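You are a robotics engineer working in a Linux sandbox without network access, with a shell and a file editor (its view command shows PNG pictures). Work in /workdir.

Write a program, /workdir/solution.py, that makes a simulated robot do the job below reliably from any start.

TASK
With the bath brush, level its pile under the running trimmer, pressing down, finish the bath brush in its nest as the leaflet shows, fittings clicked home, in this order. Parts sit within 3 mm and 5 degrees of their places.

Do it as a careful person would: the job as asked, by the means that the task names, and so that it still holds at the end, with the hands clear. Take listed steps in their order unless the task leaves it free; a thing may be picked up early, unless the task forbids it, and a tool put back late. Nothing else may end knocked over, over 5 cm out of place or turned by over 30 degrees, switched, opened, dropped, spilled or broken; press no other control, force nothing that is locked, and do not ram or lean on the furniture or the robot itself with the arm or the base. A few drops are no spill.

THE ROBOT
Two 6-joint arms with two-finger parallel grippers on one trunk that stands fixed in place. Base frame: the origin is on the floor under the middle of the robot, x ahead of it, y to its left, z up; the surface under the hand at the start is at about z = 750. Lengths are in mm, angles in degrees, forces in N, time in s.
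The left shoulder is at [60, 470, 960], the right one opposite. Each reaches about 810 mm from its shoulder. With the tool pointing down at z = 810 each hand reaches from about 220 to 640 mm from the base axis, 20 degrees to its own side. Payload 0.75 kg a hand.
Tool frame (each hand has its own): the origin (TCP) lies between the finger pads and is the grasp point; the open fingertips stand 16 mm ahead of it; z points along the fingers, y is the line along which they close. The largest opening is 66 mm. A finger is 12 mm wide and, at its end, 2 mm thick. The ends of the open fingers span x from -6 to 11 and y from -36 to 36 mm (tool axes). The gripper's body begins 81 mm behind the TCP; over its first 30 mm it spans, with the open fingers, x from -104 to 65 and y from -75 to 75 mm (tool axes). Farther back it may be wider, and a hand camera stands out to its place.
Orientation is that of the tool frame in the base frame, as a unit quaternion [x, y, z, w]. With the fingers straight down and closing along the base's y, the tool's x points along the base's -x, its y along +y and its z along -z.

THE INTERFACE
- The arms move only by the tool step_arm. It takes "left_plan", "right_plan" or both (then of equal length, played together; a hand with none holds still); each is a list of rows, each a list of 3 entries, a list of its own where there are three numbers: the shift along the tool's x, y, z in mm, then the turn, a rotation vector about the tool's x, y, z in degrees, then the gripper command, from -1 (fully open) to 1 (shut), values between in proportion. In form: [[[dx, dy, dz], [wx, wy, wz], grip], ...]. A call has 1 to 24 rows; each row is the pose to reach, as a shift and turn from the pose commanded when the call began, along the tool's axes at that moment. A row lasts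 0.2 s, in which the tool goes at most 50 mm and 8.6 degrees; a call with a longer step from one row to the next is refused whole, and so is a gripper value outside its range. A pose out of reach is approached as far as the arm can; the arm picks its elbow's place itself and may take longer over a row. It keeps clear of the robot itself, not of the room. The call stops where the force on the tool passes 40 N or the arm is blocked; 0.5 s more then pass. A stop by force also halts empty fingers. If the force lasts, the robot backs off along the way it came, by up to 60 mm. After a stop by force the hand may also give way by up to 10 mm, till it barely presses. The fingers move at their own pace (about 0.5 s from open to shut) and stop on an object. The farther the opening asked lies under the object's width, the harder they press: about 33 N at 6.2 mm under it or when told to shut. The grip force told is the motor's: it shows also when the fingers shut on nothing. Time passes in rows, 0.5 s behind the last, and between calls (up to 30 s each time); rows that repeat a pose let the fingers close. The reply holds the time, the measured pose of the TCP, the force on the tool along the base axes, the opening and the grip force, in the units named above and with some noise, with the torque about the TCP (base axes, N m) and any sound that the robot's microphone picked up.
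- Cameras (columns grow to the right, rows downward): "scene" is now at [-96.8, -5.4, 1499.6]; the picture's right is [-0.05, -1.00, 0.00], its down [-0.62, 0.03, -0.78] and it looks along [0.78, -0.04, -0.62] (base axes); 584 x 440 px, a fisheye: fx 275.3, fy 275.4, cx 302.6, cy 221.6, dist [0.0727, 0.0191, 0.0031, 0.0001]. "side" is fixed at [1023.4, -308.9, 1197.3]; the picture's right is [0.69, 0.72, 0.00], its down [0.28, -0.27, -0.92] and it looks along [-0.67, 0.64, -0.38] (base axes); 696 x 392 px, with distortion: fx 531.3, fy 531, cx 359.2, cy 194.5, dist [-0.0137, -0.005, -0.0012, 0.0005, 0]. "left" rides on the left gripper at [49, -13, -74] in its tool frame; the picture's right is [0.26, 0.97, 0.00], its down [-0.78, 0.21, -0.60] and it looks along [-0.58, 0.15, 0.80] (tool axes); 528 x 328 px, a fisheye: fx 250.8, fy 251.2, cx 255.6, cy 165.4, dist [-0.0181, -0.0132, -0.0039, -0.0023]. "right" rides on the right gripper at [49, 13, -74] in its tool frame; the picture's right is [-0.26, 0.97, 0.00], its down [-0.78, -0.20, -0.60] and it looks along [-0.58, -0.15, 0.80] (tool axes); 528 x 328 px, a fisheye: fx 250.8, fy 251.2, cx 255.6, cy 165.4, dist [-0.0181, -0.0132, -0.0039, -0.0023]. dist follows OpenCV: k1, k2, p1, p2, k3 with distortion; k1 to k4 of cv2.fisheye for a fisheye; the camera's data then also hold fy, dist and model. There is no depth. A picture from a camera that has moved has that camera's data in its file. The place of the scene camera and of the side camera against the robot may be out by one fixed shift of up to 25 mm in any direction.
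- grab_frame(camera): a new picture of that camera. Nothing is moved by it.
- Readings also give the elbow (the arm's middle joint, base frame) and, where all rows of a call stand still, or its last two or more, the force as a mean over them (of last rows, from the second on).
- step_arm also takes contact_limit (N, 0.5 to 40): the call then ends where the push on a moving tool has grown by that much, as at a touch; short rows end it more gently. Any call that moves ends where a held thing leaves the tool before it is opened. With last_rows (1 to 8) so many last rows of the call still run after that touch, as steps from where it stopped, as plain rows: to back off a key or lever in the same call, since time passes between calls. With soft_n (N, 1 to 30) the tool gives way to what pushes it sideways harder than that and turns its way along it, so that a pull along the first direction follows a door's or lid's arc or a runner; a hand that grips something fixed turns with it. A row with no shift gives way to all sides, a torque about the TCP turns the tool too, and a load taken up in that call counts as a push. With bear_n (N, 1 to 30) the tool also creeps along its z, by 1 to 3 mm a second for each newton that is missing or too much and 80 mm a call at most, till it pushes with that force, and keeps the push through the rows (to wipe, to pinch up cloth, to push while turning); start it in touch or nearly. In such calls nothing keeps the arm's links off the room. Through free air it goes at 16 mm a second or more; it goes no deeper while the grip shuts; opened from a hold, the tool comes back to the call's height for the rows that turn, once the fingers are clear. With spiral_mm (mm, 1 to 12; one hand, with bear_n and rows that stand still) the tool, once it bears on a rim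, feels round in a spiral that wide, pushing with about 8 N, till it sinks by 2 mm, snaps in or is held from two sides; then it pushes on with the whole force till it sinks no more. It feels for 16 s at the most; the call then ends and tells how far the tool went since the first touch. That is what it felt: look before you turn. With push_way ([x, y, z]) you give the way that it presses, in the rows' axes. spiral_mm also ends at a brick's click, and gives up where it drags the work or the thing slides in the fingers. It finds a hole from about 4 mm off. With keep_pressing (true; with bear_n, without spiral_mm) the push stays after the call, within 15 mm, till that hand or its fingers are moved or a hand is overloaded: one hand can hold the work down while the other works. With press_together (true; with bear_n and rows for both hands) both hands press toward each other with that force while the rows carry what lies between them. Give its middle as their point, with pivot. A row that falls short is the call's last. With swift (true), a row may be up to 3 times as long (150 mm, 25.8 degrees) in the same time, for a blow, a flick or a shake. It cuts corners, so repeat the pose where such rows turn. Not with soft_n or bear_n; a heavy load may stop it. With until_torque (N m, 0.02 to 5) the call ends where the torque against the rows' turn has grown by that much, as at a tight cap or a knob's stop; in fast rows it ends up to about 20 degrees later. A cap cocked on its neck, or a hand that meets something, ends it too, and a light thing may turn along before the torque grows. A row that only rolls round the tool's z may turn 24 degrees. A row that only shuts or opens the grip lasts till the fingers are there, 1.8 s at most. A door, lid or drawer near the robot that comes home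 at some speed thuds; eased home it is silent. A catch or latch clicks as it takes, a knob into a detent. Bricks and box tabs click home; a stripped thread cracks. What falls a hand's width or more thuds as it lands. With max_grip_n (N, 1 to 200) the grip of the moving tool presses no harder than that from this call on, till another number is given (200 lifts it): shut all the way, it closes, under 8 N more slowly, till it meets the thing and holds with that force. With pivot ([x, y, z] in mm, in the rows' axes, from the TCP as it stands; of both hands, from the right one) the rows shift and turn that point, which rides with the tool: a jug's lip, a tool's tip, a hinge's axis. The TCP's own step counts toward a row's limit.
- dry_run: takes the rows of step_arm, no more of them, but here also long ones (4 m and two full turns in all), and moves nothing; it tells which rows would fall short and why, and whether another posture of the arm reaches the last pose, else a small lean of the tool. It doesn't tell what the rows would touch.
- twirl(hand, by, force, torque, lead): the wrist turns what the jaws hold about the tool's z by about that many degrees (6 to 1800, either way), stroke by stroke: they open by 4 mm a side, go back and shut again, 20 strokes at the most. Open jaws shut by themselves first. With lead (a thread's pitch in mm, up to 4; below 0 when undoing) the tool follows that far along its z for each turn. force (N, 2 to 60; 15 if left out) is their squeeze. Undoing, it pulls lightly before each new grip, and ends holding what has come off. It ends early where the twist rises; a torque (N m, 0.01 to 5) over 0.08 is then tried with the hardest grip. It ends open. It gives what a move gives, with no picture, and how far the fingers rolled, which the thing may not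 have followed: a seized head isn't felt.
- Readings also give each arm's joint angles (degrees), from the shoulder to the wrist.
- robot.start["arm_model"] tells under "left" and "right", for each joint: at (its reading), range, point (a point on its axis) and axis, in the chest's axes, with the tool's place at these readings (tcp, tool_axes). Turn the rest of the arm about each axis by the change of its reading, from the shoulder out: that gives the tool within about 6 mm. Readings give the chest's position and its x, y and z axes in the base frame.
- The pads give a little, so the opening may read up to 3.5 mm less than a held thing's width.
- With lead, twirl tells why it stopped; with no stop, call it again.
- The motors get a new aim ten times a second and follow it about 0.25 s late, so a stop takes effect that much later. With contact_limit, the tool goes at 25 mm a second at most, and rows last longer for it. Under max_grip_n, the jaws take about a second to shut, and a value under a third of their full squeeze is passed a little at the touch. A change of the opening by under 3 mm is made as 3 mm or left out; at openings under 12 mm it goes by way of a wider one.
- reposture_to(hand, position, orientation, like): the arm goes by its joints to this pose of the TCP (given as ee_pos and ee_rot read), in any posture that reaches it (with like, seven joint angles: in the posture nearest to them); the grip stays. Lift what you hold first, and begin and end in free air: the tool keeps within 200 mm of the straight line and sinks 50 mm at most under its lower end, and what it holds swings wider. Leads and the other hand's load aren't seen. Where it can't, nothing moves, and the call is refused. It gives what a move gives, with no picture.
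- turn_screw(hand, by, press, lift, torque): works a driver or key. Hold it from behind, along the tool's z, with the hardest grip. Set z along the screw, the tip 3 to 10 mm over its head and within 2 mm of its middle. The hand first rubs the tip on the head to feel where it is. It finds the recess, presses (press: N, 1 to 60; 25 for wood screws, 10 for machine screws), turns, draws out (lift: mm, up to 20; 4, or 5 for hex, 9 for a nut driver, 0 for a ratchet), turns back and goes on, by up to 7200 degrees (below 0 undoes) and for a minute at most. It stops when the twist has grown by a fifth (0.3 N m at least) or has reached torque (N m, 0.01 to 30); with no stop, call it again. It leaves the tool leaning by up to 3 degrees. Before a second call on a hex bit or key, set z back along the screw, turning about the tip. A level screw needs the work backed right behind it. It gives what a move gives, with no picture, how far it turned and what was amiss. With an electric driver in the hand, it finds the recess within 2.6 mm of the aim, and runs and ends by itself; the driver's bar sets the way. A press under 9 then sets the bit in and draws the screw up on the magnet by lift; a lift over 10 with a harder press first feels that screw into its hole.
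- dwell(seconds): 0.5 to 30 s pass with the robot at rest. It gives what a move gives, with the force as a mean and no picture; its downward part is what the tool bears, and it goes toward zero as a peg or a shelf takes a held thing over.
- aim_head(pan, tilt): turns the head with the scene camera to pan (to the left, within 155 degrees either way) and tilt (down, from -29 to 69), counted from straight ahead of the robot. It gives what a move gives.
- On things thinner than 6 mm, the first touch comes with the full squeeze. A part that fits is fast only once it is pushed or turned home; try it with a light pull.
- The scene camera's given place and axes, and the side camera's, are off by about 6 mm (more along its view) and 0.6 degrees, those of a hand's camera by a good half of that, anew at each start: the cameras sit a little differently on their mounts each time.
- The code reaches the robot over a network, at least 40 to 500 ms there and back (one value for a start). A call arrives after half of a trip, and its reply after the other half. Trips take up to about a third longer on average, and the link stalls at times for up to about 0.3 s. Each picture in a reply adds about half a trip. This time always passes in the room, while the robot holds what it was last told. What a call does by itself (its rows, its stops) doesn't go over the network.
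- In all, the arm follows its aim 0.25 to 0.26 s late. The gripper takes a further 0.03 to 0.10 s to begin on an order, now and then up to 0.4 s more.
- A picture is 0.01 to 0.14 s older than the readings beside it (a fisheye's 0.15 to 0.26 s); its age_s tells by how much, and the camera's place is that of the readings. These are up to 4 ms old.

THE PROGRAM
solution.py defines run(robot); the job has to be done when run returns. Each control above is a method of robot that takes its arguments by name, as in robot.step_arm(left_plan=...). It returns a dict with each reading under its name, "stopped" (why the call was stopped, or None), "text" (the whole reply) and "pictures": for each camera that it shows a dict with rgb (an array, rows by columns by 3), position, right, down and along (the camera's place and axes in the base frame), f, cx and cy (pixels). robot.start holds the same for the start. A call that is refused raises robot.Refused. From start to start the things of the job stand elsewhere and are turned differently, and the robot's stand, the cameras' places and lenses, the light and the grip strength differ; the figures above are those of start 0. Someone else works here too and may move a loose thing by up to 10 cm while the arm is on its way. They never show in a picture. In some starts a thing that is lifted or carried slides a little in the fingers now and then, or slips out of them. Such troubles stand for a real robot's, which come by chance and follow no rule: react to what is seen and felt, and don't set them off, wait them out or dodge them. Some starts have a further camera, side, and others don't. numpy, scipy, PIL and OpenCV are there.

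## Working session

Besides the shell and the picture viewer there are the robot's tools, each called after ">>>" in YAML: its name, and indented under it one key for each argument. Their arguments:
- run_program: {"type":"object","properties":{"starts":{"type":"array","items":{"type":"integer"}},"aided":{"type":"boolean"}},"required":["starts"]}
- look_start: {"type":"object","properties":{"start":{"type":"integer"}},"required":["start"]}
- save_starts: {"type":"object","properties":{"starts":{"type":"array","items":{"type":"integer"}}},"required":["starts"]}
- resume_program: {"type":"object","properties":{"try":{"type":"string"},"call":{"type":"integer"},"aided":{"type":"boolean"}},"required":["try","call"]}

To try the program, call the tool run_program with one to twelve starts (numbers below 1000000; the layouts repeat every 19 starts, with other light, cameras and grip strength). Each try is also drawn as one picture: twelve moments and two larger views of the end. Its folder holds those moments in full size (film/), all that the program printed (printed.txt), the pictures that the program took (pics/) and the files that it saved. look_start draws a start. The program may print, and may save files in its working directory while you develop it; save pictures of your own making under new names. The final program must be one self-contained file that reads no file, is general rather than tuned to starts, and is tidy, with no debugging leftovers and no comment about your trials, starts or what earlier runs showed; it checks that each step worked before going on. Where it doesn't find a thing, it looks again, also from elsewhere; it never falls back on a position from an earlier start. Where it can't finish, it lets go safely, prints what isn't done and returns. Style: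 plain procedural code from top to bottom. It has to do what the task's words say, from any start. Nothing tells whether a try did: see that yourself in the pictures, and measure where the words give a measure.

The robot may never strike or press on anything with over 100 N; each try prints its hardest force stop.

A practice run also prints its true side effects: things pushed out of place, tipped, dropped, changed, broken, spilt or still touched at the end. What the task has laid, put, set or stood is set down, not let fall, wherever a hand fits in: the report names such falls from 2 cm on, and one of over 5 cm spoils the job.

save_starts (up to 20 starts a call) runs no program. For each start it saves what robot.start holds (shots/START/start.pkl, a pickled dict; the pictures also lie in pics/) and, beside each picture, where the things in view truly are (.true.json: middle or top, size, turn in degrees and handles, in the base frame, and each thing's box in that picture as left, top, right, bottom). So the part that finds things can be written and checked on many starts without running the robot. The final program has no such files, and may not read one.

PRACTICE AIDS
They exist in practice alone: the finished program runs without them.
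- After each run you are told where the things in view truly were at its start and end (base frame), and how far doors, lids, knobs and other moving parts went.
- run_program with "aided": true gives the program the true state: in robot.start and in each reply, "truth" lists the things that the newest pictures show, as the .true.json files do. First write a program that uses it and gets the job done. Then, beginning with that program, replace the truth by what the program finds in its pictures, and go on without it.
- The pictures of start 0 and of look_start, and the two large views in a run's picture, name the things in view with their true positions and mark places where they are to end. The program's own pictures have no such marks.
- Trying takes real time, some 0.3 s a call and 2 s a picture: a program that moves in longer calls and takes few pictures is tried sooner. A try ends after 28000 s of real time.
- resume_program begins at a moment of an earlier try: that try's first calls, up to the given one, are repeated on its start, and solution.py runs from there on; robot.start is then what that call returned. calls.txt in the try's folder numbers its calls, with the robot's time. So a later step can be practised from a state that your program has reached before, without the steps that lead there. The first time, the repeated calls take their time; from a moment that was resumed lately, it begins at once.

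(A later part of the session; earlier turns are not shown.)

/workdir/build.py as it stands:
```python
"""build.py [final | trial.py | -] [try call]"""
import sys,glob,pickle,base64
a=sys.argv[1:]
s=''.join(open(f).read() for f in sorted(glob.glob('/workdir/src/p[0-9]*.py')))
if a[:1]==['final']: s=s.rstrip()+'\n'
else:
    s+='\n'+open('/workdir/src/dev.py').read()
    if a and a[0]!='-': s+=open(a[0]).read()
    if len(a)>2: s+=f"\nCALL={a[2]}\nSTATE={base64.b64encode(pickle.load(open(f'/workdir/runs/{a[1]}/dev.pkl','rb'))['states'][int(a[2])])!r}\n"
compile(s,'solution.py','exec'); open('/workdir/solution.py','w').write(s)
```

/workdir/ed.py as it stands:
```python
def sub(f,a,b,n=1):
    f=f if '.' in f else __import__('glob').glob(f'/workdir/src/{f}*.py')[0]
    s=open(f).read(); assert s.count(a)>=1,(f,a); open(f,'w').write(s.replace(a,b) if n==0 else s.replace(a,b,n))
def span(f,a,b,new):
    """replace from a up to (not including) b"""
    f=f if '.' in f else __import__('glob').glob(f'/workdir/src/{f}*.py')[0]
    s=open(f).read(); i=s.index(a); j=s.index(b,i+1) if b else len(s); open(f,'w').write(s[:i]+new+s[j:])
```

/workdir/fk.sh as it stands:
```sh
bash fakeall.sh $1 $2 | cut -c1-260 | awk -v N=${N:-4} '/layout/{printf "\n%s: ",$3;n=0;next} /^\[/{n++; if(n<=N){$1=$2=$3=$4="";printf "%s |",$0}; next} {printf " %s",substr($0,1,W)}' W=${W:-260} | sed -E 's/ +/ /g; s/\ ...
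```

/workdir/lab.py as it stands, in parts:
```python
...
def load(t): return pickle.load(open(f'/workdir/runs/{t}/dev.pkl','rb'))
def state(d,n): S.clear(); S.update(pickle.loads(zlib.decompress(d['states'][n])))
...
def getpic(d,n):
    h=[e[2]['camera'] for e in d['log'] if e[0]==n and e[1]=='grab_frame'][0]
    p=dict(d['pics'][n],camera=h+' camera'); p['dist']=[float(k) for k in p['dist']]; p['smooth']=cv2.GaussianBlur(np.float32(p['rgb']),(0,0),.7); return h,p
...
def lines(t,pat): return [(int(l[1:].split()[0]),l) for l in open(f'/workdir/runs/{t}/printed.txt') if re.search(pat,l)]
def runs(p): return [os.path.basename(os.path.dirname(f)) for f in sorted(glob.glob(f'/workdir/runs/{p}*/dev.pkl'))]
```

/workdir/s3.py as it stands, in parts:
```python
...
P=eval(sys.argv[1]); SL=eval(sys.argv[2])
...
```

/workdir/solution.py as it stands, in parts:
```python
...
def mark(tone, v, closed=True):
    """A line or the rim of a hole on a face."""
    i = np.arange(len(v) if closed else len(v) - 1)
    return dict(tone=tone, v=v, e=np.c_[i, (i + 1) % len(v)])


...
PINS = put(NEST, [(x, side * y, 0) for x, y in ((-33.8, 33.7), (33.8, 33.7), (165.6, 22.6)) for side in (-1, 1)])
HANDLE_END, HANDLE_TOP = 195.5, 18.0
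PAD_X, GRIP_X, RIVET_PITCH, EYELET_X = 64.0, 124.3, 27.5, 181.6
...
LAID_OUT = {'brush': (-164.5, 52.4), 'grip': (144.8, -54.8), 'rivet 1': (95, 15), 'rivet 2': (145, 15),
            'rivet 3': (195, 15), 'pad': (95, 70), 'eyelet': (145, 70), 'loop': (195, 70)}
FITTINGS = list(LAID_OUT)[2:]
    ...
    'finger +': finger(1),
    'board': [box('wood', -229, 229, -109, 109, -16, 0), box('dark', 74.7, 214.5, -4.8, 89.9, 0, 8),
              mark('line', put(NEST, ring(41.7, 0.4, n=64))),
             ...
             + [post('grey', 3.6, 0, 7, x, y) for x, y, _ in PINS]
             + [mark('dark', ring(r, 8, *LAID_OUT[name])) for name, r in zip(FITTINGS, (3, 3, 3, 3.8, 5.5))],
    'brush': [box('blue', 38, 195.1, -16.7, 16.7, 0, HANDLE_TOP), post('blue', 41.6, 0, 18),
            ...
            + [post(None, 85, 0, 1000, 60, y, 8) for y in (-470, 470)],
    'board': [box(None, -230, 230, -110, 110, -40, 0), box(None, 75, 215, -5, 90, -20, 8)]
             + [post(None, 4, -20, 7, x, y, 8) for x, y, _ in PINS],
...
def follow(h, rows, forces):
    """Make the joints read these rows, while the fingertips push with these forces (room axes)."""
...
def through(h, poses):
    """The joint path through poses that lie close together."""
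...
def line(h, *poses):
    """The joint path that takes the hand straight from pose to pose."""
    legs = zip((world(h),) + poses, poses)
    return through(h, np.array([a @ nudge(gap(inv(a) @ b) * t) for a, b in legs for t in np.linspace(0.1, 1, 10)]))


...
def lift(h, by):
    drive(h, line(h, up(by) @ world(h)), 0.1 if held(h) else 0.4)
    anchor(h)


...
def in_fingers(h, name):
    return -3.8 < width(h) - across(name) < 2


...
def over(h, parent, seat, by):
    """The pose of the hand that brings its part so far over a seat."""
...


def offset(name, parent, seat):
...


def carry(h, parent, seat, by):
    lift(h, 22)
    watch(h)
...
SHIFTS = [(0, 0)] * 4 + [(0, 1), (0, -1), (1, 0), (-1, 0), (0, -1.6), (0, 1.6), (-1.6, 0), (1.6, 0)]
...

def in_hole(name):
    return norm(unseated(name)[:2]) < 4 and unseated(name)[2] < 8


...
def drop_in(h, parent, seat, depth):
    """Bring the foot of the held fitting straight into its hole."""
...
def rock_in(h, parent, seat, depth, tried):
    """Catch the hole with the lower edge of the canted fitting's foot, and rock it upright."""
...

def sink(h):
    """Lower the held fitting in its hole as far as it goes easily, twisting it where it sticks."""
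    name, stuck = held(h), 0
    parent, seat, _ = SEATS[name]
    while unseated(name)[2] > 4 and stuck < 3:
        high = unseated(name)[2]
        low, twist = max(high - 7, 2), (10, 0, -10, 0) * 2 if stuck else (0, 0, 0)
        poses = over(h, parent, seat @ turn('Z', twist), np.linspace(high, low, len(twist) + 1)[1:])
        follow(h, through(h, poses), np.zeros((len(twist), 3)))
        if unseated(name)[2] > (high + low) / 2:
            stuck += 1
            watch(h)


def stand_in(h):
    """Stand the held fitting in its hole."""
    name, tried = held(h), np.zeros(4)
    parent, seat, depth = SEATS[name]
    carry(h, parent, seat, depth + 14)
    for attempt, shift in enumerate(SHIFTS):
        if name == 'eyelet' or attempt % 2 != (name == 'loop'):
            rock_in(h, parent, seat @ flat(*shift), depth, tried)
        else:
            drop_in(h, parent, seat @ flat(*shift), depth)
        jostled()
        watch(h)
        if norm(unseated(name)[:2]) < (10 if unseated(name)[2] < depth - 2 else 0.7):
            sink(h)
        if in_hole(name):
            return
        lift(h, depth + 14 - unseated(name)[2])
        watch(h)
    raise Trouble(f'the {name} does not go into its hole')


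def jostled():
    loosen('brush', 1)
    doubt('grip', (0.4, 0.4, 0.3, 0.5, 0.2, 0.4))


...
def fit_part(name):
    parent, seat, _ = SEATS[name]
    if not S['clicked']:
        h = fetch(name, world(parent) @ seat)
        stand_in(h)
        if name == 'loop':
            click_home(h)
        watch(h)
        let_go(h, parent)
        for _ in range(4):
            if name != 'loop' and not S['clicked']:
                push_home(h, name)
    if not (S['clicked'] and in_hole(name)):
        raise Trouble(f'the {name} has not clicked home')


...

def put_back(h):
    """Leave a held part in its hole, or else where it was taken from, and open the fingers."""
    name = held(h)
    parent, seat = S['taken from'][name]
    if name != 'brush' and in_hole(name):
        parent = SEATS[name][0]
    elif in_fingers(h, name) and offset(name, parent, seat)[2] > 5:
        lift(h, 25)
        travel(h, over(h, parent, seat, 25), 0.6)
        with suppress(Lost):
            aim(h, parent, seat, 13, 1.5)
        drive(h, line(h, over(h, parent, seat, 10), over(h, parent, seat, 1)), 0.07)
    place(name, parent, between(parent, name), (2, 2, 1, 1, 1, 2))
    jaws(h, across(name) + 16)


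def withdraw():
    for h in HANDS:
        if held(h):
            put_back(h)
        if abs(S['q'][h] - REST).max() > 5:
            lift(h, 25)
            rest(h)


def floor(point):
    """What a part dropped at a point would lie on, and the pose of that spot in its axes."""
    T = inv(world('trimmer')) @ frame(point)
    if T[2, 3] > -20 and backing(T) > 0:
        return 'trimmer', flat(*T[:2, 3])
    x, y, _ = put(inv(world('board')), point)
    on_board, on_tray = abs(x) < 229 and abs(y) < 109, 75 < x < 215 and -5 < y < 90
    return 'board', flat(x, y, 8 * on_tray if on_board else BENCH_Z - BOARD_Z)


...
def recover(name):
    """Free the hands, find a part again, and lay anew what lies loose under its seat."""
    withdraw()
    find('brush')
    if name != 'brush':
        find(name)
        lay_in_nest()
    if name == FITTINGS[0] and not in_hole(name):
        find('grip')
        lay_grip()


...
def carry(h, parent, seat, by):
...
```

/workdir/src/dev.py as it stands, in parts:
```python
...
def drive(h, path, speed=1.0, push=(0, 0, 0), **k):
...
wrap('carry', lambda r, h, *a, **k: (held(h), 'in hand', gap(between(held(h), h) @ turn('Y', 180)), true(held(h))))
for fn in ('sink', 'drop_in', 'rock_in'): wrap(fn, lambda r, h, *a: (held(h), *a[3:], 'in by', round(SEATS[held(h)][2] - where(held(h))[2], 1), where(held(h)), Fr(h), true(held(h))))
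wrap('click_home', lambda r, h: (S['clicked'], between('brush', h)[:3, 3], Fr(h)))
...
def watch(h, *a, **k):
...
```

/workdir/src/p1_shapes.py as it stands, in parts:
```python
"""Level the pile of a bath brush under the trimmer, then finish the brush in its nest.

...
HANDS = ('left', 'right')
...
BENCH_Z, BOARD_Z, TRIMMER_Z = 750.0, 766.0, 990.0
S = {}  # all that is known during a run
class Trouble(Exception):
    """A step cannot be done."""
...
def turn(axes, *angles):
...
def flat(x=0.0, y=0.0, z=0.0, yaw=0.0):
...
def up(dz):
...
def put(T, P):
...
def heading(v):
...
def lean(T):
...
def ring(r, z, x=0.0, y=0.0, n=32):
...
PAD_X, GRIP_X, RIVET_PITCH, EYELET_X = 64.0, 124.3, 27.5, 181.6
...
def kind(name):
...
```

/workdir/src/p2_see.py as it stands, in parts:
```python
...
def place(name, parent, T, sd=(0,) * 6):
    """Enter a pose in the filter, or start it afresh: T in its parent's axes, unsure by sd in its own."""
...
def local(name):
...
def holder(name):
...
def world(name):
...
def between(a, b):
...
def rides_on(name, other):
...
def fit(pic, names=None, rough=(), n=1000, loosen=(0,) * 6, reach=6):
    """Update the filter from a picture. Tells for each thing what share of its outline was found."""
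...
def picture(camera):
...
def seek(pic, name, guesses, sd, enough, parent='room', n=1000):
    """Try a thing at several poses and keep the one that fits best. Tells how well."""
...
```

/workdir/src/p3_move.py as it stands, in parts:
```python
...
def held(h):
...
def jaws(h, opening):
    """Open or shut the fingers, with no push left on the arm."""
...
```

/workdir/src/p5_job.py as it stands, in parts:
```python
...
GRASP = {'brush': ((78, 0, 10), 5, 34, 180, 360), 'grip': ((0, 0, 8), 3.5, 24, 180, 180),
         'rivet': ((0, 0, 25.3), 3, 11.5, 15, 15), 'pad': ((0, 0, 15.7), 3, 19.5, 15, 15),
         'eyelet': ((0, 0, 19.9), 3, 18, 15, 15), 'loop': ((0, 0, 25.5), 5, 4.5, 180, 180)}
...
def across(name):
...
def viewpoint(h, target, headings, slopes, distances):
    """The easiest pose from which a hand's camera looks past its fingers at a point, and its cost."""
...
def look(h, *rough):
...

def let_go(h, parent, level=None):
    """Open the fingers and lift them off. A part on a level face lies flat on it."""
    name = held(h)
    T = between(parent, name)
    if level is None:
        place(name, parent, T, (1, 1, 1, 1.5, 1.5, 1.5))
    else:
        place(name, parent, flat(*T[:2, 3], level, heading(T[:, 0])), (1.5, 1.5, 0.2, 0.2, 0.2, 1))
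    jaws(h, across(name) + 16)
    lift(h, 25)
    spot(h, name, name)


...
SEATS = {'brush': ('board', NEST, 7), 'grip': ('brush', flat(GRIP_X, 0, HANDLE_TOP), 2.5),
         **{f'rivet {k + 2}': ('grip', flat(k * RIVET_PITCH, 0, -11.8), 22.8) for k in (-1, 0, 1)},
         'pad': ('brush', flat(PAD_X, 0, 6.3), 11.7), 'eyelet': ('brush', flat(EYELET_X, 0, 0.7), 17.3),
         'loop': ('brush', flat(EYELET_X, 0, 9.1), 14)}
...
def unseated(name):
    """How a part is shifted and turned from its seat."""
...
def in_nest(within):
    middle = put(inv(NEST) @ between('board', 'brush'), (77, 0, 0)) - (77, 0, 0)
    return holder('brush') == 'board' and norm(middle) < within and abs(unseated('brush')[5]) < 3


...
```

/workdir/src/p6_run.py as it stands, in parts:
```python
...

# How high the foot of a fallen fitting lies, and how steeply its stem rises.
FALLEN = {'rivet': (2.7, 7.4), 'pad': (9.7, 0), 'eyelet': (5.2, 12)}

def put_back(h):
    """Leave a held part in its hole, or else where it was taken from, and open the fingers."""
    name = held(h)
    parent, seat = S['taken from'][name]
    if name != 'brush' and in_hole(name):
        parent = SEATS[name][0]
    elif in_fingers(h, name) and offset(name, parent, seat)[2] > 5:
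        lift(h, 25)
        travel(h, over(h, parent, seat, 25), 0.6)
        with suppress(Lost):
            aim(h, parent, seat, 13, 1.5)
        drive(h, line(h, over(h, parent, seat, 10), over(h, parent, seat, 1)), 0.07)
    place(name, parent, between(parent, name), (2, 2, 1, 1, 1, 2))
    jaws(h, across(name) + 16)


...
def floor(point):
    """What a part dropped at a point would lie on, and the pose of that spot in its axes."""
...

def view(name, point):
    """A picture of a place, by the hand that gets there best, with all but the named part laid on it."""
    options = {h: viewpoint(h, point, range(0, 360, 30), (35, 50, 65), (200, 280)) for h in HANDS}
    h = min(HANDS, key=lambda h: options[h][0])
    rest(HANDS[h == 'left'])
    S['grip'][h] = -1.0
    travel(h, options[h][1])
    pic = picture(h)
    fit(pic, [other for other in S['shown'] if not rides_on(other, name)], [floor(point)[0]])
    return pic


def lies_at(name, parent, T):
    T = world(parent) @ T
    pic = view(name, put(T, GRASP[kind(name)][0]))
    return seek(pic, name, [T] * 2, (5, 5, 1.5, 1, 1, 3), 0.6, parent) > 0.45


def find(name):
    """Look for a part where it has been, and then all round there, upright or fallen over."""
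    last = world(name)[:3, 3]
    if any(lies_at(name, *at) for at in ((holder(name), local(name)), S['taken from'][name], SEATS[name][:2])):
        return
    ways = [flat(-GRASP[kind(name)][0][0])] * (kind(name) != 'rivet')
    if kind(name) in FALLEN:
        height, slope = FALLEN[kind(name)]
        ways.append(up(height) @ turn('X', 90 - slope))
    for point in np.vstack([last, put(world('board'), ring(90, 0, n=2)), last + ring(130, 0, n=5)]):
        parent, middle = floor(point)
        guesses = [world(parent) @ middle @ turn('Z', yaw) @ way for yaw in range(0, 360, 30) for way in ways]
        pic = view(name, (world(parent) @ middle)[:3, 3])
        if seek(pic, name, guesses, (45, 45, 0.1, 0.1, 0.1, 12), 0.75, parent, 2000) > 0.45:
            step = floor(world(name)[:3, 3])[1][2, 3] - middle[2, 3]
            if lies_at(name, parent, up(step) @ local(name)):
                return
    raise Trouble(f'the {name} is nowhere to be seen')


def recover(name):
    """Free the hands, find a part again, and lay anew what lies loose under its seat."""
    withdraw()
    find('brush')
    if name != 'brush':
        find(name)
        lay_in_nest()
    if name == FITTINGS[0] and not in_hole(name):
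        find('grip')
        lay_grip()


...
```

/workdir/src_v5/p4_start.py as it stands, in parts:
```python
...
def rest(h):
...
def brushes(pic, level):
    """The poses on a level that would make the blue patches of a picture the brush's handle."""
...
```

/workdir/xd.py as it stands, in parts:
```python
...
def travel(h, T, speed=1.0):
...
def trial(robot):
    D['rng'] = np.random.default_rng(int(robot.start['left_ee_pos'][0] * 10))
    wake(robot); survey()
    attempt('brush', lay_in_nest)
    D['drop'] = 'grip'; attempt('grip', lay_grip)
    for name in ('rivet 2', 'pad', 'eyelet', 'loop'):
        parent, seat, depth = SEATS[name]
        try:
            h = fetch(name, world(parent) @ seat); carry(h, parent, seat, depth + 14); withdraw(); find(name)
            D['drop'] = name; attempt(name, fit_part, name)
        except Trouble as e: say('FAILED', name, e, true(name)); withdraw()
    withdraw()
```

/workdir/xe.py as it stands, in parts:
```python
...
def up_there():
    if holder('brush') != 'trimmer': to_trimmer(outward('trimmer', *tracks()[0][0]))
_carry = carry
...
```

View /tmp/m.jpg

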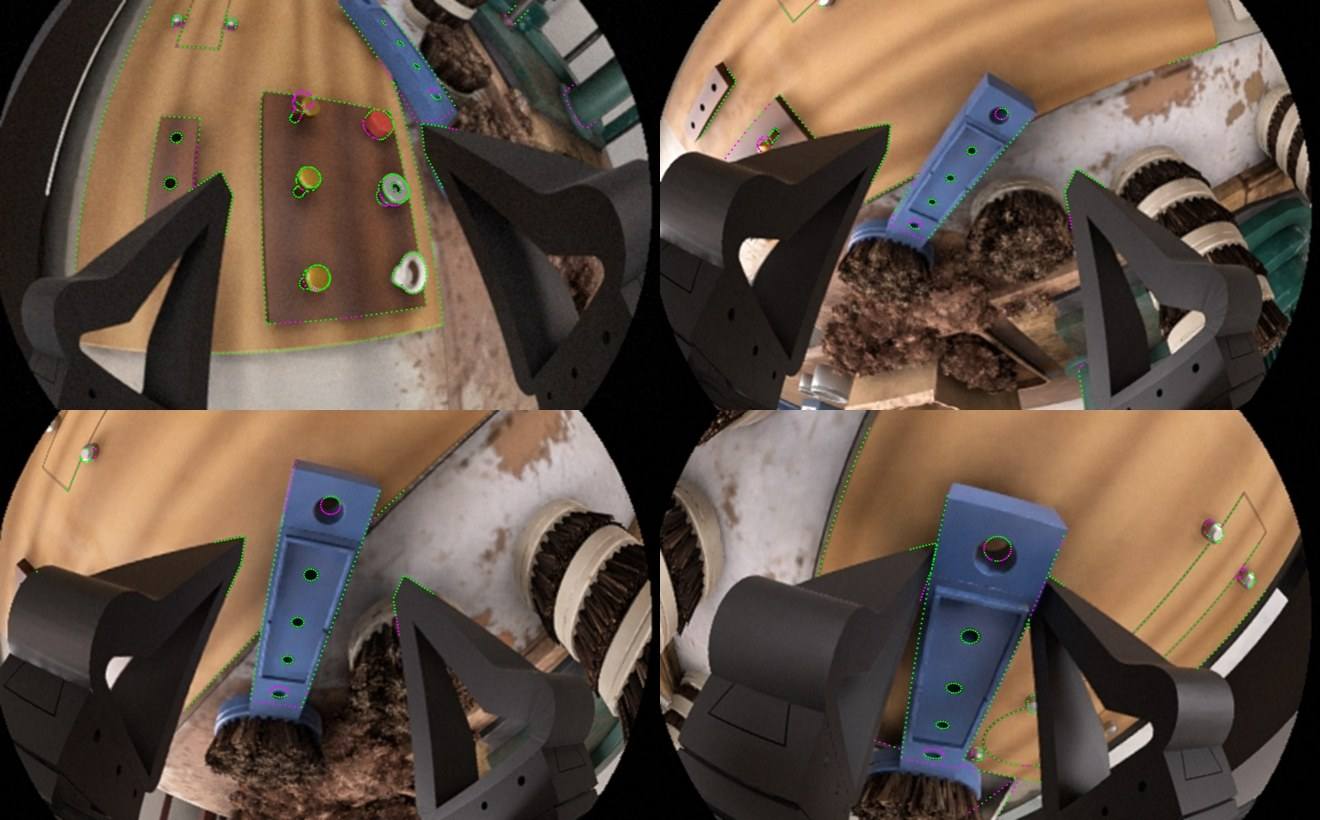

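```bash
cd /workdir && cat > /tmp/e.py <<'E'
from ed import *
span('p6','def view(name, point):','def recover(name):','''def view(name, point):
    """A picture of a place, by the hand that gets there best, with all but the named part laid on it."""
    distances = (320, 380) if name == 'brush' else (200, 280)
    options = {h: viewpoint(h, point, range(0, 360, 30), (35, 50, 65), distances) for h in HANDS}
    h = min(HANDS, key=lambda h: options[h][0])
    rest(HANDS[h == 'left'])
    S['grip'][h] = -1.0
    travel(h, options[h][1])
    pic = picture(h)
    fit(pic, [other for other in S['shown'] if not rides_on(other, name)], [floor(point)[0]])
    return pic


def lies_at(name, parent, T):
    """Look whether a part lies at about this pose, and take over how it lies."""
    T = world(parent) @ T
    pic = view(name, put(T, GRASP[kind(name)][0]))
    if name != 'brush':
        return seek(pic, name, [T] * 2, (5, 5, 1.5, 1, 1, 3), 0.6, parent) > 0.45
    # The handle looks much the same end for end.
    if seek(pic, name, [T, T @ flat(2 * GRIP_X, yaw=180)] * 3, (12, 12, 6, 6, 6, 3), 1, parent) < 0.55:
        return False
    if lean(local(name)) < 3 and abs(put(local(name), (78, 0, 0))[2]) < 6:
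        lies_flat(name, parent)
    return True


def lies_near(name, point):
    """Look whether a part lies anyhow near a point, and make sure of it with a second look."""
    parent, middle = floor(point)
    T = world(parent) @ middle
    pic = view(name, T[:3, 3])
    if name == 'brush':
        guesses, sd = brushes(pic, T[2, 3]) * 2, (20, 20, 4, 10, 10, 6)
    else:
        guesses = [T @ flat(0, 0, z, yaw) @ turn('X', tilt) for yaw in range(0, 360, 30) for z, tilt in FALLEN[kind(name)]]
        sd = (45, 45, 0.1, 0.1, 0.1, 12)
    if seek(pic, name, guesses, sd, 0.75, parent, 2000) < 0.45:
        return False
    step = floor(put(world(name), GRASP[kind(name)][0]))[1][2, 3] - middle[2, 3]
    return lies_at(name, parent, up(0 if name == 'brush' else step) @ local(name))


def find(name):
    """Look for a part where it is believed to be, below there, where else it belongs, and all round."""
    last = put(world(name), GRASP[kind(name)][0])
    around = np.vstack([put(world('board'), ring(90, 0, n=2)), last + ring(130, 0, n=5)])
    if not (lies_at(name, holder(name), local(name)) or lies_near(name, last)
            or lies_at(name, *S['taken from'][name]) or lies_at(name, *SEATS[name][:2])
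            or any(lies_near(name, point) for point in around)):
        raise Trouble(f'the {name} is nowhere to be seen')


''')
span('p6','# How high the foot of a fallen','def put_back','''# The ways in which a fallen part can lie: how high its foot is, and how far it has tipped.
FALLEN = {'grip': [(0, 0)], 'rivet': [(2.7, 82.6)], 'pad': [(3.1, 62), (9.7, 90)], 'eyelet': [(5.2, 78), (0, 0)],
          'loop': [(2.9, 78.5), (8.3, 100)]}


''')
span('p5','def let_go(h, parent, level=None):','    jaws(h, across(name) + 16)','''def lies_flat(name, parent):
    T = between(parent, name)
    place(name, parent, flat(*T[:2, 3], 0, heading(T[:, 0])), (1.5, 1.5, 0.2, 0.2, 0.2, 1))


def let_go(h, parent):
    """Open the fingers and lift them off."""
    name = held(h)
    if name == 'brush':
        lies_flat(name, parent)
    else:
        place(name, parent, between(parent, name), (1, 1, 1, 1.5, 1.5, 1.5))
''')
for p in ("'trimmer'","'board'"):
    for h in ("'left'","h"):
        try: sub('p5',f"let_go({h}, {p}, 0)",f"let_go({h}, {p})",0)
        except AssertionError: pass
sub('p5',"and abs(unseated('brush')[5]) < 3","and norm(unseated('brush')[3:]) < 3")
E
PYTHONPATH=. python /tmp/e.py; grep -n "let_go(" src/p*.py | cut -c1-80 | head -12; cat > /tmp/a.py <<'E'
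exec(open('lab.py').read())
from multiprocessing import Pool
def one(t):
    out=[]
    d=load(t); drops=[n for n,l in lines(t,'DROP brush')]; finds=[n for n,l in lines(t,'> find brush')]+[999]
    for n0 in drops:
        n1=min(f for f in finds if f>n0)
        tr=[x for e in d['log'] if e[1]!='drive' and n0<e[0]<=n0+8 for x in e[3].get('truth',[]) if x['name']=='bath brush']
        if not tr: continue
        tr=tr[-1]; res=[]
        for n,l in [x for x in lines(t,'seek brush') if n0<x[0]<=n1][:5]:
            state(d,n); h,p=getpic(d,n); t0=time.time()
            sh=seek(p,'brush',brushes(p,BOARD_Z)*2,(20,20,4,10,10,6),0.75,'board',2000)
            res.append(f"{sh:.2f}:{norm(put(world('brush'),(77,0,23))-tr['centre']):.0f}" if sh>0 else '-')
        out.append(f"{t} {n0} tilt {tr.get('tilt')} "+' '.join(res))
    return out
with Pool(4) as P:
    for o in P.map(one,runs('063')+runs('062')): print('\n'.join(o))
E
time python /tmp/a.py
```

```text
src/p5_job.py:166:def let_go(h, parent):
src/p5_job.py:301:    let_go('left', 'trimmer')
src/p5_job.py:319:    let_go('left', 'trimmer')
src/p5_job.py:342:    let_go(h, 'board')
src/p5_job.py:349:    let_go('left', 'trimmer')
src/p5_job.py:383:    let_go('left', 'board')
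src/p5_job.py:438:        let_go(h, 'board')
src/p5_job.py:457:            return let_go(h, parent)
src/p5_job.py:562:        let_go(h, parent)
063_start287 51 tilt 0 0.96:4 0.90:4
063_start287 171 tilt 91 - - - 0.35:73 0.39:123
063_start290 52 tilt 0 - - 0.93:1 0.55:49 -
063_start290 136 tilt 0 - - - - -
063_start294 53 tilt 35 0.94:4 0.75:4 1.00:4 - 0.97:6
063_start294 197 tilt 6 0.28:990 0.62:1082 1.00:5 - 0.97:6
063_start298 51 tilt 7 0.95:5 0.64:91 - 0.58:73 -
063_start300 51 tilt 8 0.97:6 0.35:41 - 0.52:205 0.93:6
063_start300 122 tilt 8 0.94:6 0.78:857 0.82:5
063_start302 52 tilt 4 0.98:5 0.52:16 0.16:354 - 0.99:5
063_start302 126 tilt 4 0.98:5 - 0.98:6 1.00:6 0.99:5
062_start287 34 tilt 7 1.00:5 0.93:5 0.89:7 0.49:94 0.85:5
062_start290 34 tilt 8 0.81:96 - 0.82:96
062_start294 34 tilt 7 0.99:4
062_start298 34 tilt 7 0.98:4 0.96:4 0.95:4 - 0.95:3
real	0m52.590s
user	1m41.790s
sys	0m1.535s
```

```bash
cd /workdir && cat > /tmp/e.py <<'E'
from ed import *
span('p6','def lies_near(name, point):','def find(name):','''def lies_near(name, point):
    """Look whether a part lies anyhow near a point, and make sure of it with a second look."""
    parent, middle = floor(point)
    below = world(parent) @ middle
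    pic = view(name, below[:3, 3])
    if name == 'brush':
        guesses = [T for T in brushes(pic, below[2, 3]) if norm(T[:, 3] - below[:, 3]) < 350]
        return (seek(pic, name, guesses * 2, (20, 20, 4, 10, 10, 6), 0.85, parent, 2000) > 0.55
                and lies_at(name, parent, local(name)))
    guesses = [below @ flat(0, 0, z, yaw) @ turn('X', tipped)
               for z, tipped in FALLEN[kind(name)] for yaw in range(0, 360, 30)]
    if seek(pic, name, guesses, (45, 45, 0.1, 0.1, 0.1, 12), 0.75, parent, 2000) < 0.45:
        return False
    step = floor(world(name)[:3, 3])[1][2, 3] - middle[2, 3]
    return lies_at(name, parent, up(step) @ local(name))


''')
sub('p6','(8.3, 100)','(9, 102)')
E
PYTHONPATH=. python /tmp/e.py; sed -i "s/^    attempt('brush', lay_in_nest)/    D['drop'] = 'brush'; attempt('brush', lay_in_nest)/" xd.py; cat >> xd.py <<'E'
_attempt = attempt
def attempt(name, step, *given):
    S['clicked'] = False
    for mishaps in range(2):
        try:
            if mishaps: recover(name)
            return step(*given)
        except Trouble as trouble: print(f'Mishap: {trouble}')
    raise Trouble('too many mishaps')
E
python build.py xd.py
```

```text
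(no output)
```

>>> run_program:
  starts: [290,294,300]
  aided: true

```text
start 290: the program ran to its end; ended at 678 s after 424 calls; force stops 0; side effects: none; picture: runs/064_start290/film.png
truly, at the start (base frame, mm): bath brush middle [447.0, 31.0, 789.0], turned -89.0 degrees; work board middle [397.0, -58.0, 762.0], turned -89.0 degrees; wooden grip middle [345.0, -204.0, 771.0], turned -89.0 degrees; brass rivet middle [414.0, -152.0, 780.0], turned -89.0 degrees; brass rivet middle [415.0, -202.0, 780.0], turned -89.0 degrees; brass rivet middle [416.0, -252.0, 780.0], turned -89.0 degrees; red thumb pad middle [469.0, -151.0, 776.0], turned -89.0 degrees; steel eyelet middle [470.0, -201.0, 777.0], turned -89.0 degrees; white hanging loop middle [471.0, -252.0, 784.0], turned -89.0 degrees; rough brush middle [646.0, 131.0, 911.0], turned 60.0 degrees; rough brush middle [644.0, 130.0, 865.0], turned 10.0 degrees; rough brush middle [602.0, 8.0, 773.0], turned 2.0 degrees; fibre wad middle [583.0, -162.0, 754.0]; rough brush middle [642.0, 129.0, 819.0], turned -40.0 degrees; fibre wad middle [643.0, -236.0, 756.0]; matted fibre clump middle [631.0, -189.0, 757.0], turned -90.0 degrees
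truly, at the end (base frame, mm): bath brush middle [341.0, 29.0, 789.0], turned -89.0 degrees; work board middle [397.0, -58.0, 762.0], turned -89.0 degrees; wooden grip middle [341.0, -19.0, 789.0], turned -89.0 degrees; brass rivet middle [414.0, -152.0, 780.0], turned -89.0 degrees; brass rivet middle [367.0, -146.0, 771.0], turned 88.0 degrees; brass rivet middle [416.0, -252.0, 780.0], turned -89.0 degrees; red thumb pad middle [465.0, -76.0, 776.0], turned -81.0 degrees; steel eyelet middle [343.0, -76.0, 778.0], turned -145.0 degrees; white hanging loop middle [378.0, -225.0, 771.0], turned -79.0 degrees; bath brush leaflet middle [399.0, 469.0, 883.0], turned -84.0 degrees

start 294: the program ran to its end; ended at 660 s after 449 calls; force stops 0; side effects: none; picture: runs/064_start294/film.png
truly, at the start (base frame, mm): bath brush middle [371.0, 226.0, 789.0], turned -91.0 degrees; work board middle [318.0, 139.0, 762.0], turned -91.0 degrees; wooden grip middle [261.0, -5.0, 771.0], turned -91.0 degrees; brass rivet middle [332.0, 44.0, 780.0], turned -91.0 degrees; brass rivet middle [331.0, -6.0, 780.0], turned -91.0 degrees; brass rivet middle [330.0, -56.0, 780.0], turned -91.0 degrees; red thumb pad middle [387.0, 43.0, 776.0], turned -91.0 degrees; steel eyelet middle [386.0, -7.0, 777.0], turned -91.0 degrees; white hanging loop middle [385.0, -58.0, 784.0], turned -91.0 degrees; rough brush middle [546.0, 281.0, 911.0], turned 60.0 degrees; rough brush middle [544.0, 280.0, 865.0], turned 10.0 degrees; fibre wad middle [483.0, -12.0, 754.0]; rough brush middle [542.0, 279.0, 819.0], turned -40.0 degrees; fibre wad middle [493.0, 37.0, 754.0]; matted fibre clump middle [531.0, -39.0, 757.0], turned -90.0 degrees; rough brush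 middle [499.0, 155.0, 773.0], turned -1.0 degrees
truly, at the end (base frame, mm): bath brush middle [262.0, 227.0, 789.0], turned -92.0 degrees; work board middle [314.0, 138.0, 762.0], turned -92.0 degrees; wooden grip middle [261.0, 179.0, 789.0], turned -92.0 degrees; brass rivet middle [328.0, 43.0, 780.0], turned -92.0 degrees; brass rivet middle [260.0, 180.0, 786.0], turned -134.0 degrees; brass rivet middle [321.0, -57.0, 780.0], turned -94.0 degrees; red thumb pad middle [395.0, 101.0, 774.0], turned -36.0 degrees; steel eyelet middle [373.0, -8.0, 780.0], turned 94.0 degrees; white hanging loop middle [247.0, 52.0, 771.0], turned 5.0 degrees

start 300: the program ran to its end; ended at 185 s after 118 calls; force stops 0; side effects: none; picture: runs/064_start300/film.png
truly, at the start (base frame, mm): bath brush middle [262.0, 25.0, 789.0], turned 89.0 degrees; work board middle [315.0, 112.0, 762.0], turned 89.0 degrees; wooden grip middle [372.0, 256.0, 771.0], turned 89.0 degrees; brass rivet middle [301.0, 207.0, 780.0], turned 89.0 degrees; brass rivet middle [302.0, 257.0, 780.0], turned 89.0 degrees; brass rivet middle [302.0, 307.0, 780.0], turned 89.0 degrees; red thumb pad middle [246.0, 208.0, 776.0], turned 89.0 degrees; steel eyelet middle [247.0, 258.0, 777.0], turned 89.0 degrees; white hanging loop middle [247.0, 308.0, 784.0], turned 89.0 degrees; trimmed brush middle [537.0, 466.0, 869.0], turned 21.0 degrees; trimmed brush middle [536.0, 465.0, 835.0], turned -16.0 degrees; rough brush middle [546.0, 281.0, 911.0], turned 60.0 degrees; trimmed brush middle [537.0, 463.0, 801.0], turned -53.0 degrees; fibre wad middle [483.0, -12.0, 754.0]; rough brush middle [544.0, 280.0, 865.0], turned 10.0 degrees; fibre wad middle [493.0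, 37.0, 754.0]
truly, at the end (base frame, mm): bath brush middle [370.0, 23.0, 789.0], turned 89.0 degrees; work board middle [315.0, 112.0, 762.0], turned 89.0 degrees; wooden grip middle [411.0, 93.0, 771.0], turned 89.0 degrees; brass rivet middle [301.0, 207.0, 780.0], turned 89.0 degrees; brass rivet middle [302.0, 257.0, 780.0], turned 89.0 degrees; brass rivet middle [302.0, 307.0, 780.0], turned 89.0 degrees; red thumb pad middle [246.0, 208.0, 776.0], turned 89.0 degrees; steel eyelet middle [247.0, 258.0, 777.0], turned 89.0 degrees; white hanging loop middle [247.0, 308.0, 784.0], turned 89.0 degrees; rough brush middle [498.0, 151.0, 773.0], turned -2.0 degrees; fibre wad middle [493.0, 37.0, 754.0]; fibre wad middle [531.0, 78.0, 755.0]; fibre wad middle [483.0, -12.0, 754.0]; matted fibre clump middle [530.0, 17.0, 761.0], turned -90.0 degrees; matted fibre clump middle [564.0, 54.0, 767.0], turned -90.0 degrees; matted fibre clump middle [551.0, 9.0, 763.0], turned -90.0 degrees
```

```bash
cd /workdir; for s in 290 294 300; do echo == $s; grep -E "DROP|Mishap|> find|FAILED|Error|> fit_part.*clicked" runs/064_start$s/printed.txt | grep -v "test drop\|RAISED" | awk '/find brush/{if(n++>0)next}1' | sed -E 's/ +/ /g; s/\[ /[/g; s/ \]/]/g; s/(find [a-z]+( [0-9])? [a-z]+) \[[^]]*\]/\1/; s/too many mishaps//' | cut -c1-120 ; done
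```

```text
== 290
[34 41s] DROP brush 19 [-140.9 -28.3 47.4]
[41 52s] > find brush board TRUE [361 4 797] yaw -82.0 tilt 8 est-true [-0.3 -2. 1.4]
[75 96s] DROP grip 10 [10.8 -65.8 97.4]
[91 133s] > find grip board TRUE [333 -72 791] yaw -82.0 tilt 6 est-true [6.5 -9.8 -10.5]
[144 210s] > find rivet 2 board TRUE [415 -202 780] yaw -88.0 tilt 0 est-true [-1. -0.2 3.]
[154 222s] DROP rivet 2 3 [100.7 16.2 50.2]
[163 236s] > find rivet 2 board TRUE [414 -152 780] yaw -89.0 tilt 0 est-true [10.1 -18.3 52.2]
Mishap: the rivet 2 cannot be grasped
[194 268s] FAILED rivet 2  TRUE [414 -152 780] yaw -89.0 tilt 0 est-true [25. -25.5 47.2]
[217 307s] > find pad board TRUE [469 -152 776] yaw -89.0 tilt 0 est-true [-0.6 1.2 0.7]
[228 325s] DROP pad 8 [19.2 68.7 56.1]
[243 355s] > find pad board TRUE [466 -75 776] yaw -81.0 tilt 0 est-true [4.9 -2. 1.6]
Mishap: the pad is not where it was
[256 367s] FAILED pad  TRUE [466 -76 777] yaw -81.0 tilt 0 est-true [3.4 -1.1 -1.1]
[282 414s] > find eyelet board TRUE [468 -204 780] yaw -83.0 tilt 24 est-true [-2.5 -2.3 0.9]
[292 430s] DROP eyelet 21 [1.2 -61.3 90.3]
[328 513s] > find eyelet board TRUE [406 -62 774] yaw -88.0 tilt 78 est-true [1.4 -0.5 -1.2]
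[367 580s] > fit_part eyelet clicked True [-1. -0. 1.2 -0.6 1. -0.5] TRUE [343 -76 778] yaw -145.0 tilt 0 est-true [0. 0
[389 615s] > find loop board TRUE [471 -251 784] yaw -90.0 tilt 0 est-true [-0.9 -0.6 0.8]
[399 628s] DROP loop 14 [130.5 62.5 104.]
[422 672s] > find loop board TRUE [378 -225 771] yaw -79.0 tilt 103 est-true [194.2 52.6 0.5]
Mishap: the loop is out of reach
[422 672s] FAILED loop  TRUE [378 -225 771] yaw -79.0 tilt 103 est-true [194.2 52.6 0.5]
== 294
[34 42s] DROP brush 21 [-152.1 -31.3 24.1]
[41 52s] > find brush board TRUE [276 214 795] yaw -91.0 tilt 8 est-true [-5.5 2.3 5.4]
[73 92s] DROP grip 15 [-23.4 -31.3 63.6]
[87 114s] > find grip board TRUE [318 165 771] yaw -86.0 tilt 180 est-true [-4.3 -1. -0.3]
[141 192s] > find rivet 2 board TRUE [331 -6 780] yaw -90.0 tilt 0 est-true [-7. -0.6 1.8]
[151 205s] DROP rivet 2 18 [67.7 11.2 75.6]
[165 227s] > find rivet 2 board TRUE [318 85 771] yaw -135.0 tilt 82 est-true [-4.2 -0.1 -1.6]
[206 298s] > fit_part rivet 2 clicked True [0.4 0.1 2.1 -0.7 0.3 0.8] TRUE [264 179 786] yaw -134.0 tilt 0 est-true [-4.
[229 336s] > find pad board TRUE [387 47 779] yaw -96.0 tilt 44 est-true [-7.5 2.7 2.7]
Mishap: the pad is not where it was
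[247 360s] > find pad board TRUE [387 47 779] yaw -97.0 tilt 44 est-true [-5.1 2.2 -0.5]
[280 398s] DROP pad 3 [98.1 78.4 56.9]
[282 401s] FAILED pad  TRUE [400 103 774] yaw -35.0 tilt 61 est-true [-6.2 -58.9 56.6]
[310 448s] > find eyelet board TRUE [386 -12 779] yaw -86.0 tilt 60 est-true [-10.1 -2. 4.1]
Mishap: the eyelet cannot be grasped
[358 514s] > find eyelet board TRUE [388 -12 779] yaw -118.0 tilt 62 est-true [-4.3 -3.1 -2.5]
Mishap: the eyelet is not where it was
[386 550s] FAILED eyelet  TRUE [373 -8 780] yaw 94.0 tilt 86 est-true [10.4 -6.4 2.5]
[413 597s] > find loop board TRUE [378 -59 784] yaw -92.0 tilt 0 est-true [-2.5 -1.1 1.3]
[423 611s] DROP loop 15 [59. -34.6 96.]
[447 654s] > find loop board TRUE [247 52 771] yaw 5.0 tilt 103 est-true [-3.5 -4. 3.8]
Mishap: the loop is out of reach
[447 654s] FAILED loop  TRUE [247 52 771] yaw 5.0 tilt 103 est-true [-3.5 -4. 3.8]
== 300
[34 54s] DROP brush 9 [-202.9 39.8 53.3]
[41 67s] > find brush board TRUE [276 -15 789] yaw 86.0 tilt 0 est-true [-5.5 -1.9 -0.]
[72 115s] DROP grip 19 [-17.1 -95.4 68.6]
[82 137s] > find grip board TRUE [411 93 771] yaw 89.0 tilt 0 est-true [-27.7 12.5 69.1]
Mishap: the grip cannot be grasped
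```

```bash
cd /workdir && cat > /tmp/e.py <<'E'
from ed import *
span('p6','def put_back(h):','def withdraw():','''def put_back(h):
    """Leave a held part in its hole, or else where it came from, and open the fingers."""
    name = held(h)
    parent, seat = S['taken from'][name]
    if name != 'brush' and in_hole(name, *SEATS[name]):
        parent = SEATS[name][0]
    elif not in_fingers(h, name):
        parent, below = floor(put(world(name), GRASP[kind(name)][0]))
        lies_flat(name, parent, below[2, 3])
    elif offset(name, parent, seat)[2] > 5:
        with suppress(Trouble):
            if name in FITTINGS:
                parent, seat = 'board', flat(*LAID_OUT[name], 0, heading(between('board', name)[:, 0]))
                stand_in(h, parent, seat, TRAY_TOP)
            else:
                carry(h, parent, seat, 25)
        if norm(offset(name, parent, seat)[:2]) > 10:
            travel(h, over(h, parent, seat, 25), 0.6)
        drive(h, line(h, over(h, parent, seat, 1)), 0.1)
    place(name, parent, between(parent, name), (2, 2, 1, 1, 1, 2))
    jaws(h, across(name) + 16)


''')
sub('p6',"not in_hole(name):","not in_hole(name, *SEATS[name]):")
sub('p6',"8 * on_tray","TRAY_TOP * on_tray")
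sub('p6',"'pad': [(3.1, 62), (9.7, 90)], 'eyelet': [(5.2, 78), (0, 0)],\n          'loop'","'pad': [(3.1, 62), (9.7, 90), (0, 0)],\n          'eyelet': [(5.2, 78), (0, 0)], 'loop'")
sub('p1',"HANDLE_END, HANDLE_TOP = 195.5, 18.0","HANDLE_TOP, TRAY_TOP = 18.0, 8.0")
sub('p1',"-4.8, 89.9, 0, 8)","-4.8, 89.9, 0, TRAY_TOP)")
sub('p1',"""             + [mark('dark', ring(r, 8, *LAID_OUT[name])) for name, r in zip(FITTINGS, (3, 3, 3, 3.8, 5.5))],""","""             + [mark('dark', ring(r, TRAY_TOP, *LAID_OUT[name])) for name, r in zip(FITTINGS, (3, 3, 3, 3.8, 5.5))],""")
sub('p1',"-5, 90, -20, 8)","-5, 90, -20, TRAY_TOP)")
sub('p5','''def lies_flat(name, parent):
    T = between(parent, name)
    place(name, parent, flat(*T[:2, 3], 0, heading''','''def lies_flat(name, parent, level=0):
    T = between(parent, name)
    place(name, parent, flat(*T[:2, 3], level, heading''')
sub('p5','''def in_hole(name):
    return norm(unseated(name)[:2]) < 4 and unseated(name)[2] < 8
''','''def in_hole(name, parent, seat, depth):
    off = offset(name, parent, seat)
    return norm(off[:2]) < 4 and off[2] < min(8, 0.7 * depth)
''')
span('p5','def sink(h):','def jostled():','''def sink(h, parent, seat):
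    """Lower the held fitting in its hole as far as it goes easily, twisting it where it sticks."""
    def height():
        return offset(held(h), parent, seat)[2]

    stuck = 0
    while height() > 4 and stuck < 3:
        high, low, twist = height(), max(height() - 7, 2), (10, 0, -10, 0) * 2 if stuck else (0, 0, 0)
        poses = over(h, parent, seat @ turn('Z', twist), np.linspace(high, low, len(twist) + 1)[1:])
        follow(h, through(h, poses), np.zeros((len(twist), 3)))
        if height() > (high + low) / 2:
            stuck += 1
            watch(h)


def stand_in(h, parent, seat, depth):
    """Stand the held fitting in a hole."""
    name, tried = held(h), np.zeros(4)
    carry(h, parent, seat, depth + 14)
    for k, shift in enumerate(SHIFTS):
        if name == 'eyelet' or k % 2 != (name == 'loop'):
            rock_in(h, parent, seat @ flat(*shift), depth, tried)
        else:
            drop_in(h, parent, seat @ flat(*shift), depth)
        jostled()
        watch(h)
        off = offset(name, parent, seat)
        if norm(off[:2]) < (10 if off[2] < depth - 2 else 0.7):
            sink(h, parent, seat)
        if in_hole(name, parent, seat, depth):
            return
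        lift(h, depth + 14 - offset(name, parent, seat)[2])
        watch(h)
    raise Trouble(f'the {name} does not go into its hole')


''')
sub('p5','''    parent, seat, _ = SEATS[name]
    if not S['clicked']:''','''    parent, seat, depth = SEATS[name]
    if not S['clicked']:''')
sub('p5','        stand_in(h)\n','        stand_in(h, parent, seat, depth)\n')
sub('p5',"and in_hole(name)):","and in_hole(name, parent, seat, depth)):")
sub('src/dev.py',"*a[3:], 'in by'","*a[3:], 'in by'")
E
PYTHONPATH=. python /tmp/e.py; grep -n "HANDLE_END\|in_hole(" src/p*.py | cut -c1-120; python build.py final && python -m pyflakes solution.py 2>&1 | head; python build.py - ; cat fakeall.sh; N=3 W=130 bash fk.sh "choose+brush" - | sed -E 's/\[[^]]*\]//g' | cut -c1-160
```

```text
src/p5_job.py:410:def in_hole(name, parent, seat, depth):
src/p5_job.py:515:        if in_hole(name, parent, seat, depth):
src/p5_job.py:568:    if not (S['clicked'] and in_hole(name, parent, seat, depth)):
src/p6_run.py:12:    if name != 'brush' and in_hole(name, *SEATS[name]):
src/p6_run.py:111:    if name == FITTINGS[0] and not in_hole(name, *SEATS[name]):
python3.13: No module named pyflakes
export OPENBLAS_NUM_THREADS=1; python build.py ${2:--} && (python fake.py $1 0 1 2 3 4 5 6 7 8 9 >/tmp/f1 2>&1 & python fake.py $1 10 11 12 13 14 15 16 17 18 >/tmp/f2 2>&1; wait); cat /tmp/f1 /tmp/f2 | sed -E 's/np.int64//g; s/[()]//g; s/ +/ /g'

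0: brush left tilt 0   cost 15 | brush left tilt 0   cost 15 | brush left tilt 0   cost 17 | cpu 14.9 clock 555 room 
1: brush left tilt 0   cost 21 | brush left tilt 0   cost 21 | brush left tilt 0   cost 23 | cpu 15.1 clock 569 room 
2: brush left tilt 0   cost 15 | brush left tilt 0   cost 15 | brush left tilt 0   cost 19 | cpu 15.3 clock 554 room 
3: brush left tilt 0   cost 16 | brush left tilt 0   cost 16 | brush left tilt 0   cost 19 | cpu 14.9 clock 577 room 
4: brush left tilt 0   cost 16 | brush left tilt 0   cost 16 | brush left tilt 0   cost 18 | cpu 15.6 clock 578 room 
5: brush right tilt 24   cost 76 | brush right tilt 24   cost 76 | brush right tilt 0   cost 28 | cpu 16.2 clock 578 room [86, -1, 'l', 'fore', 23, 'attempt/lev
6: brush left tilt 0   cost 15 | brush left tilt 0   cost 15 | brush left tilt 0   cost 18 | cpu 15.3 clock 560 room 
7: brush left tilt 0   cost 15 | brush left tilt 0   cost 15 | brush left tilt 0   cost 18 | cpu 15.1 clock 555 room 
8: brush left tilt 0   cost 16 | brush left tilt 0   cost 16 | brush left tilt 0   cost 19 | cpu 15.1 clock 568 room 
9: brush left tilt 0   cost 20 | brush left tilt 0   cost 20 | brush left tilt 0   cost 22 | cpu 14.9 clock 545 room 
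10: brush left tilt 0   cost 16 | brush left tilt 0   cost 16 | brush left tilt 0   cost 19 | cpu 15.4 clock 555 room 
11: brush left tilt 0   cost 15 | brush left tilt 0   cost 15 | brush left tilt 0   cost 17 | cpu 15.3 clock 557 room 
12: brush left tilt 0   cost 16 | brush left tilt 0   cost 16 | brush left tilt 0   cost 19 | cpu 15.2 clock 556 room 
13: brush left tilt 0   cost 20 | brush left tilt 0   cost 20 | brush left tilt 0   cost 22 | cpu 14.4 clock 550 room 
14: brush left tilt 0   cost 20 | brush left tilt 0   cost 20 | brush left tilt 0   cost 23 | cpu 16.7 clock 605 room [81, 0, 'l', 'hand', 13, 'attempt/level_pi
15: brush right tilt 0   cost 5 | brush right tilt 0   cost 5 | brush left tilt 0   cost 5 | cpu 15.0 clock 522 room 
16: brush left tilt 0   cost 15 | brush left tilt 0   cost 15 | brush left tilt 0   cost 18 | cpu 15.3 clock 577 room 
17: brush right tilt 0   cost 6 | brush right tilt 0   cost 6 | brush right tilt 0   cost 6 | cpu 15.7 clock 599 room 
18: brush left tilt 0   cost 15 | brush left tilt 0   cost 15 | brush left tilt 0   cost 17 | cpu 15.5 clock 545 room 
```

```bash
cd /workdir && python build.py - && grep -c "def trial" solution.py
```

```text
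0
```

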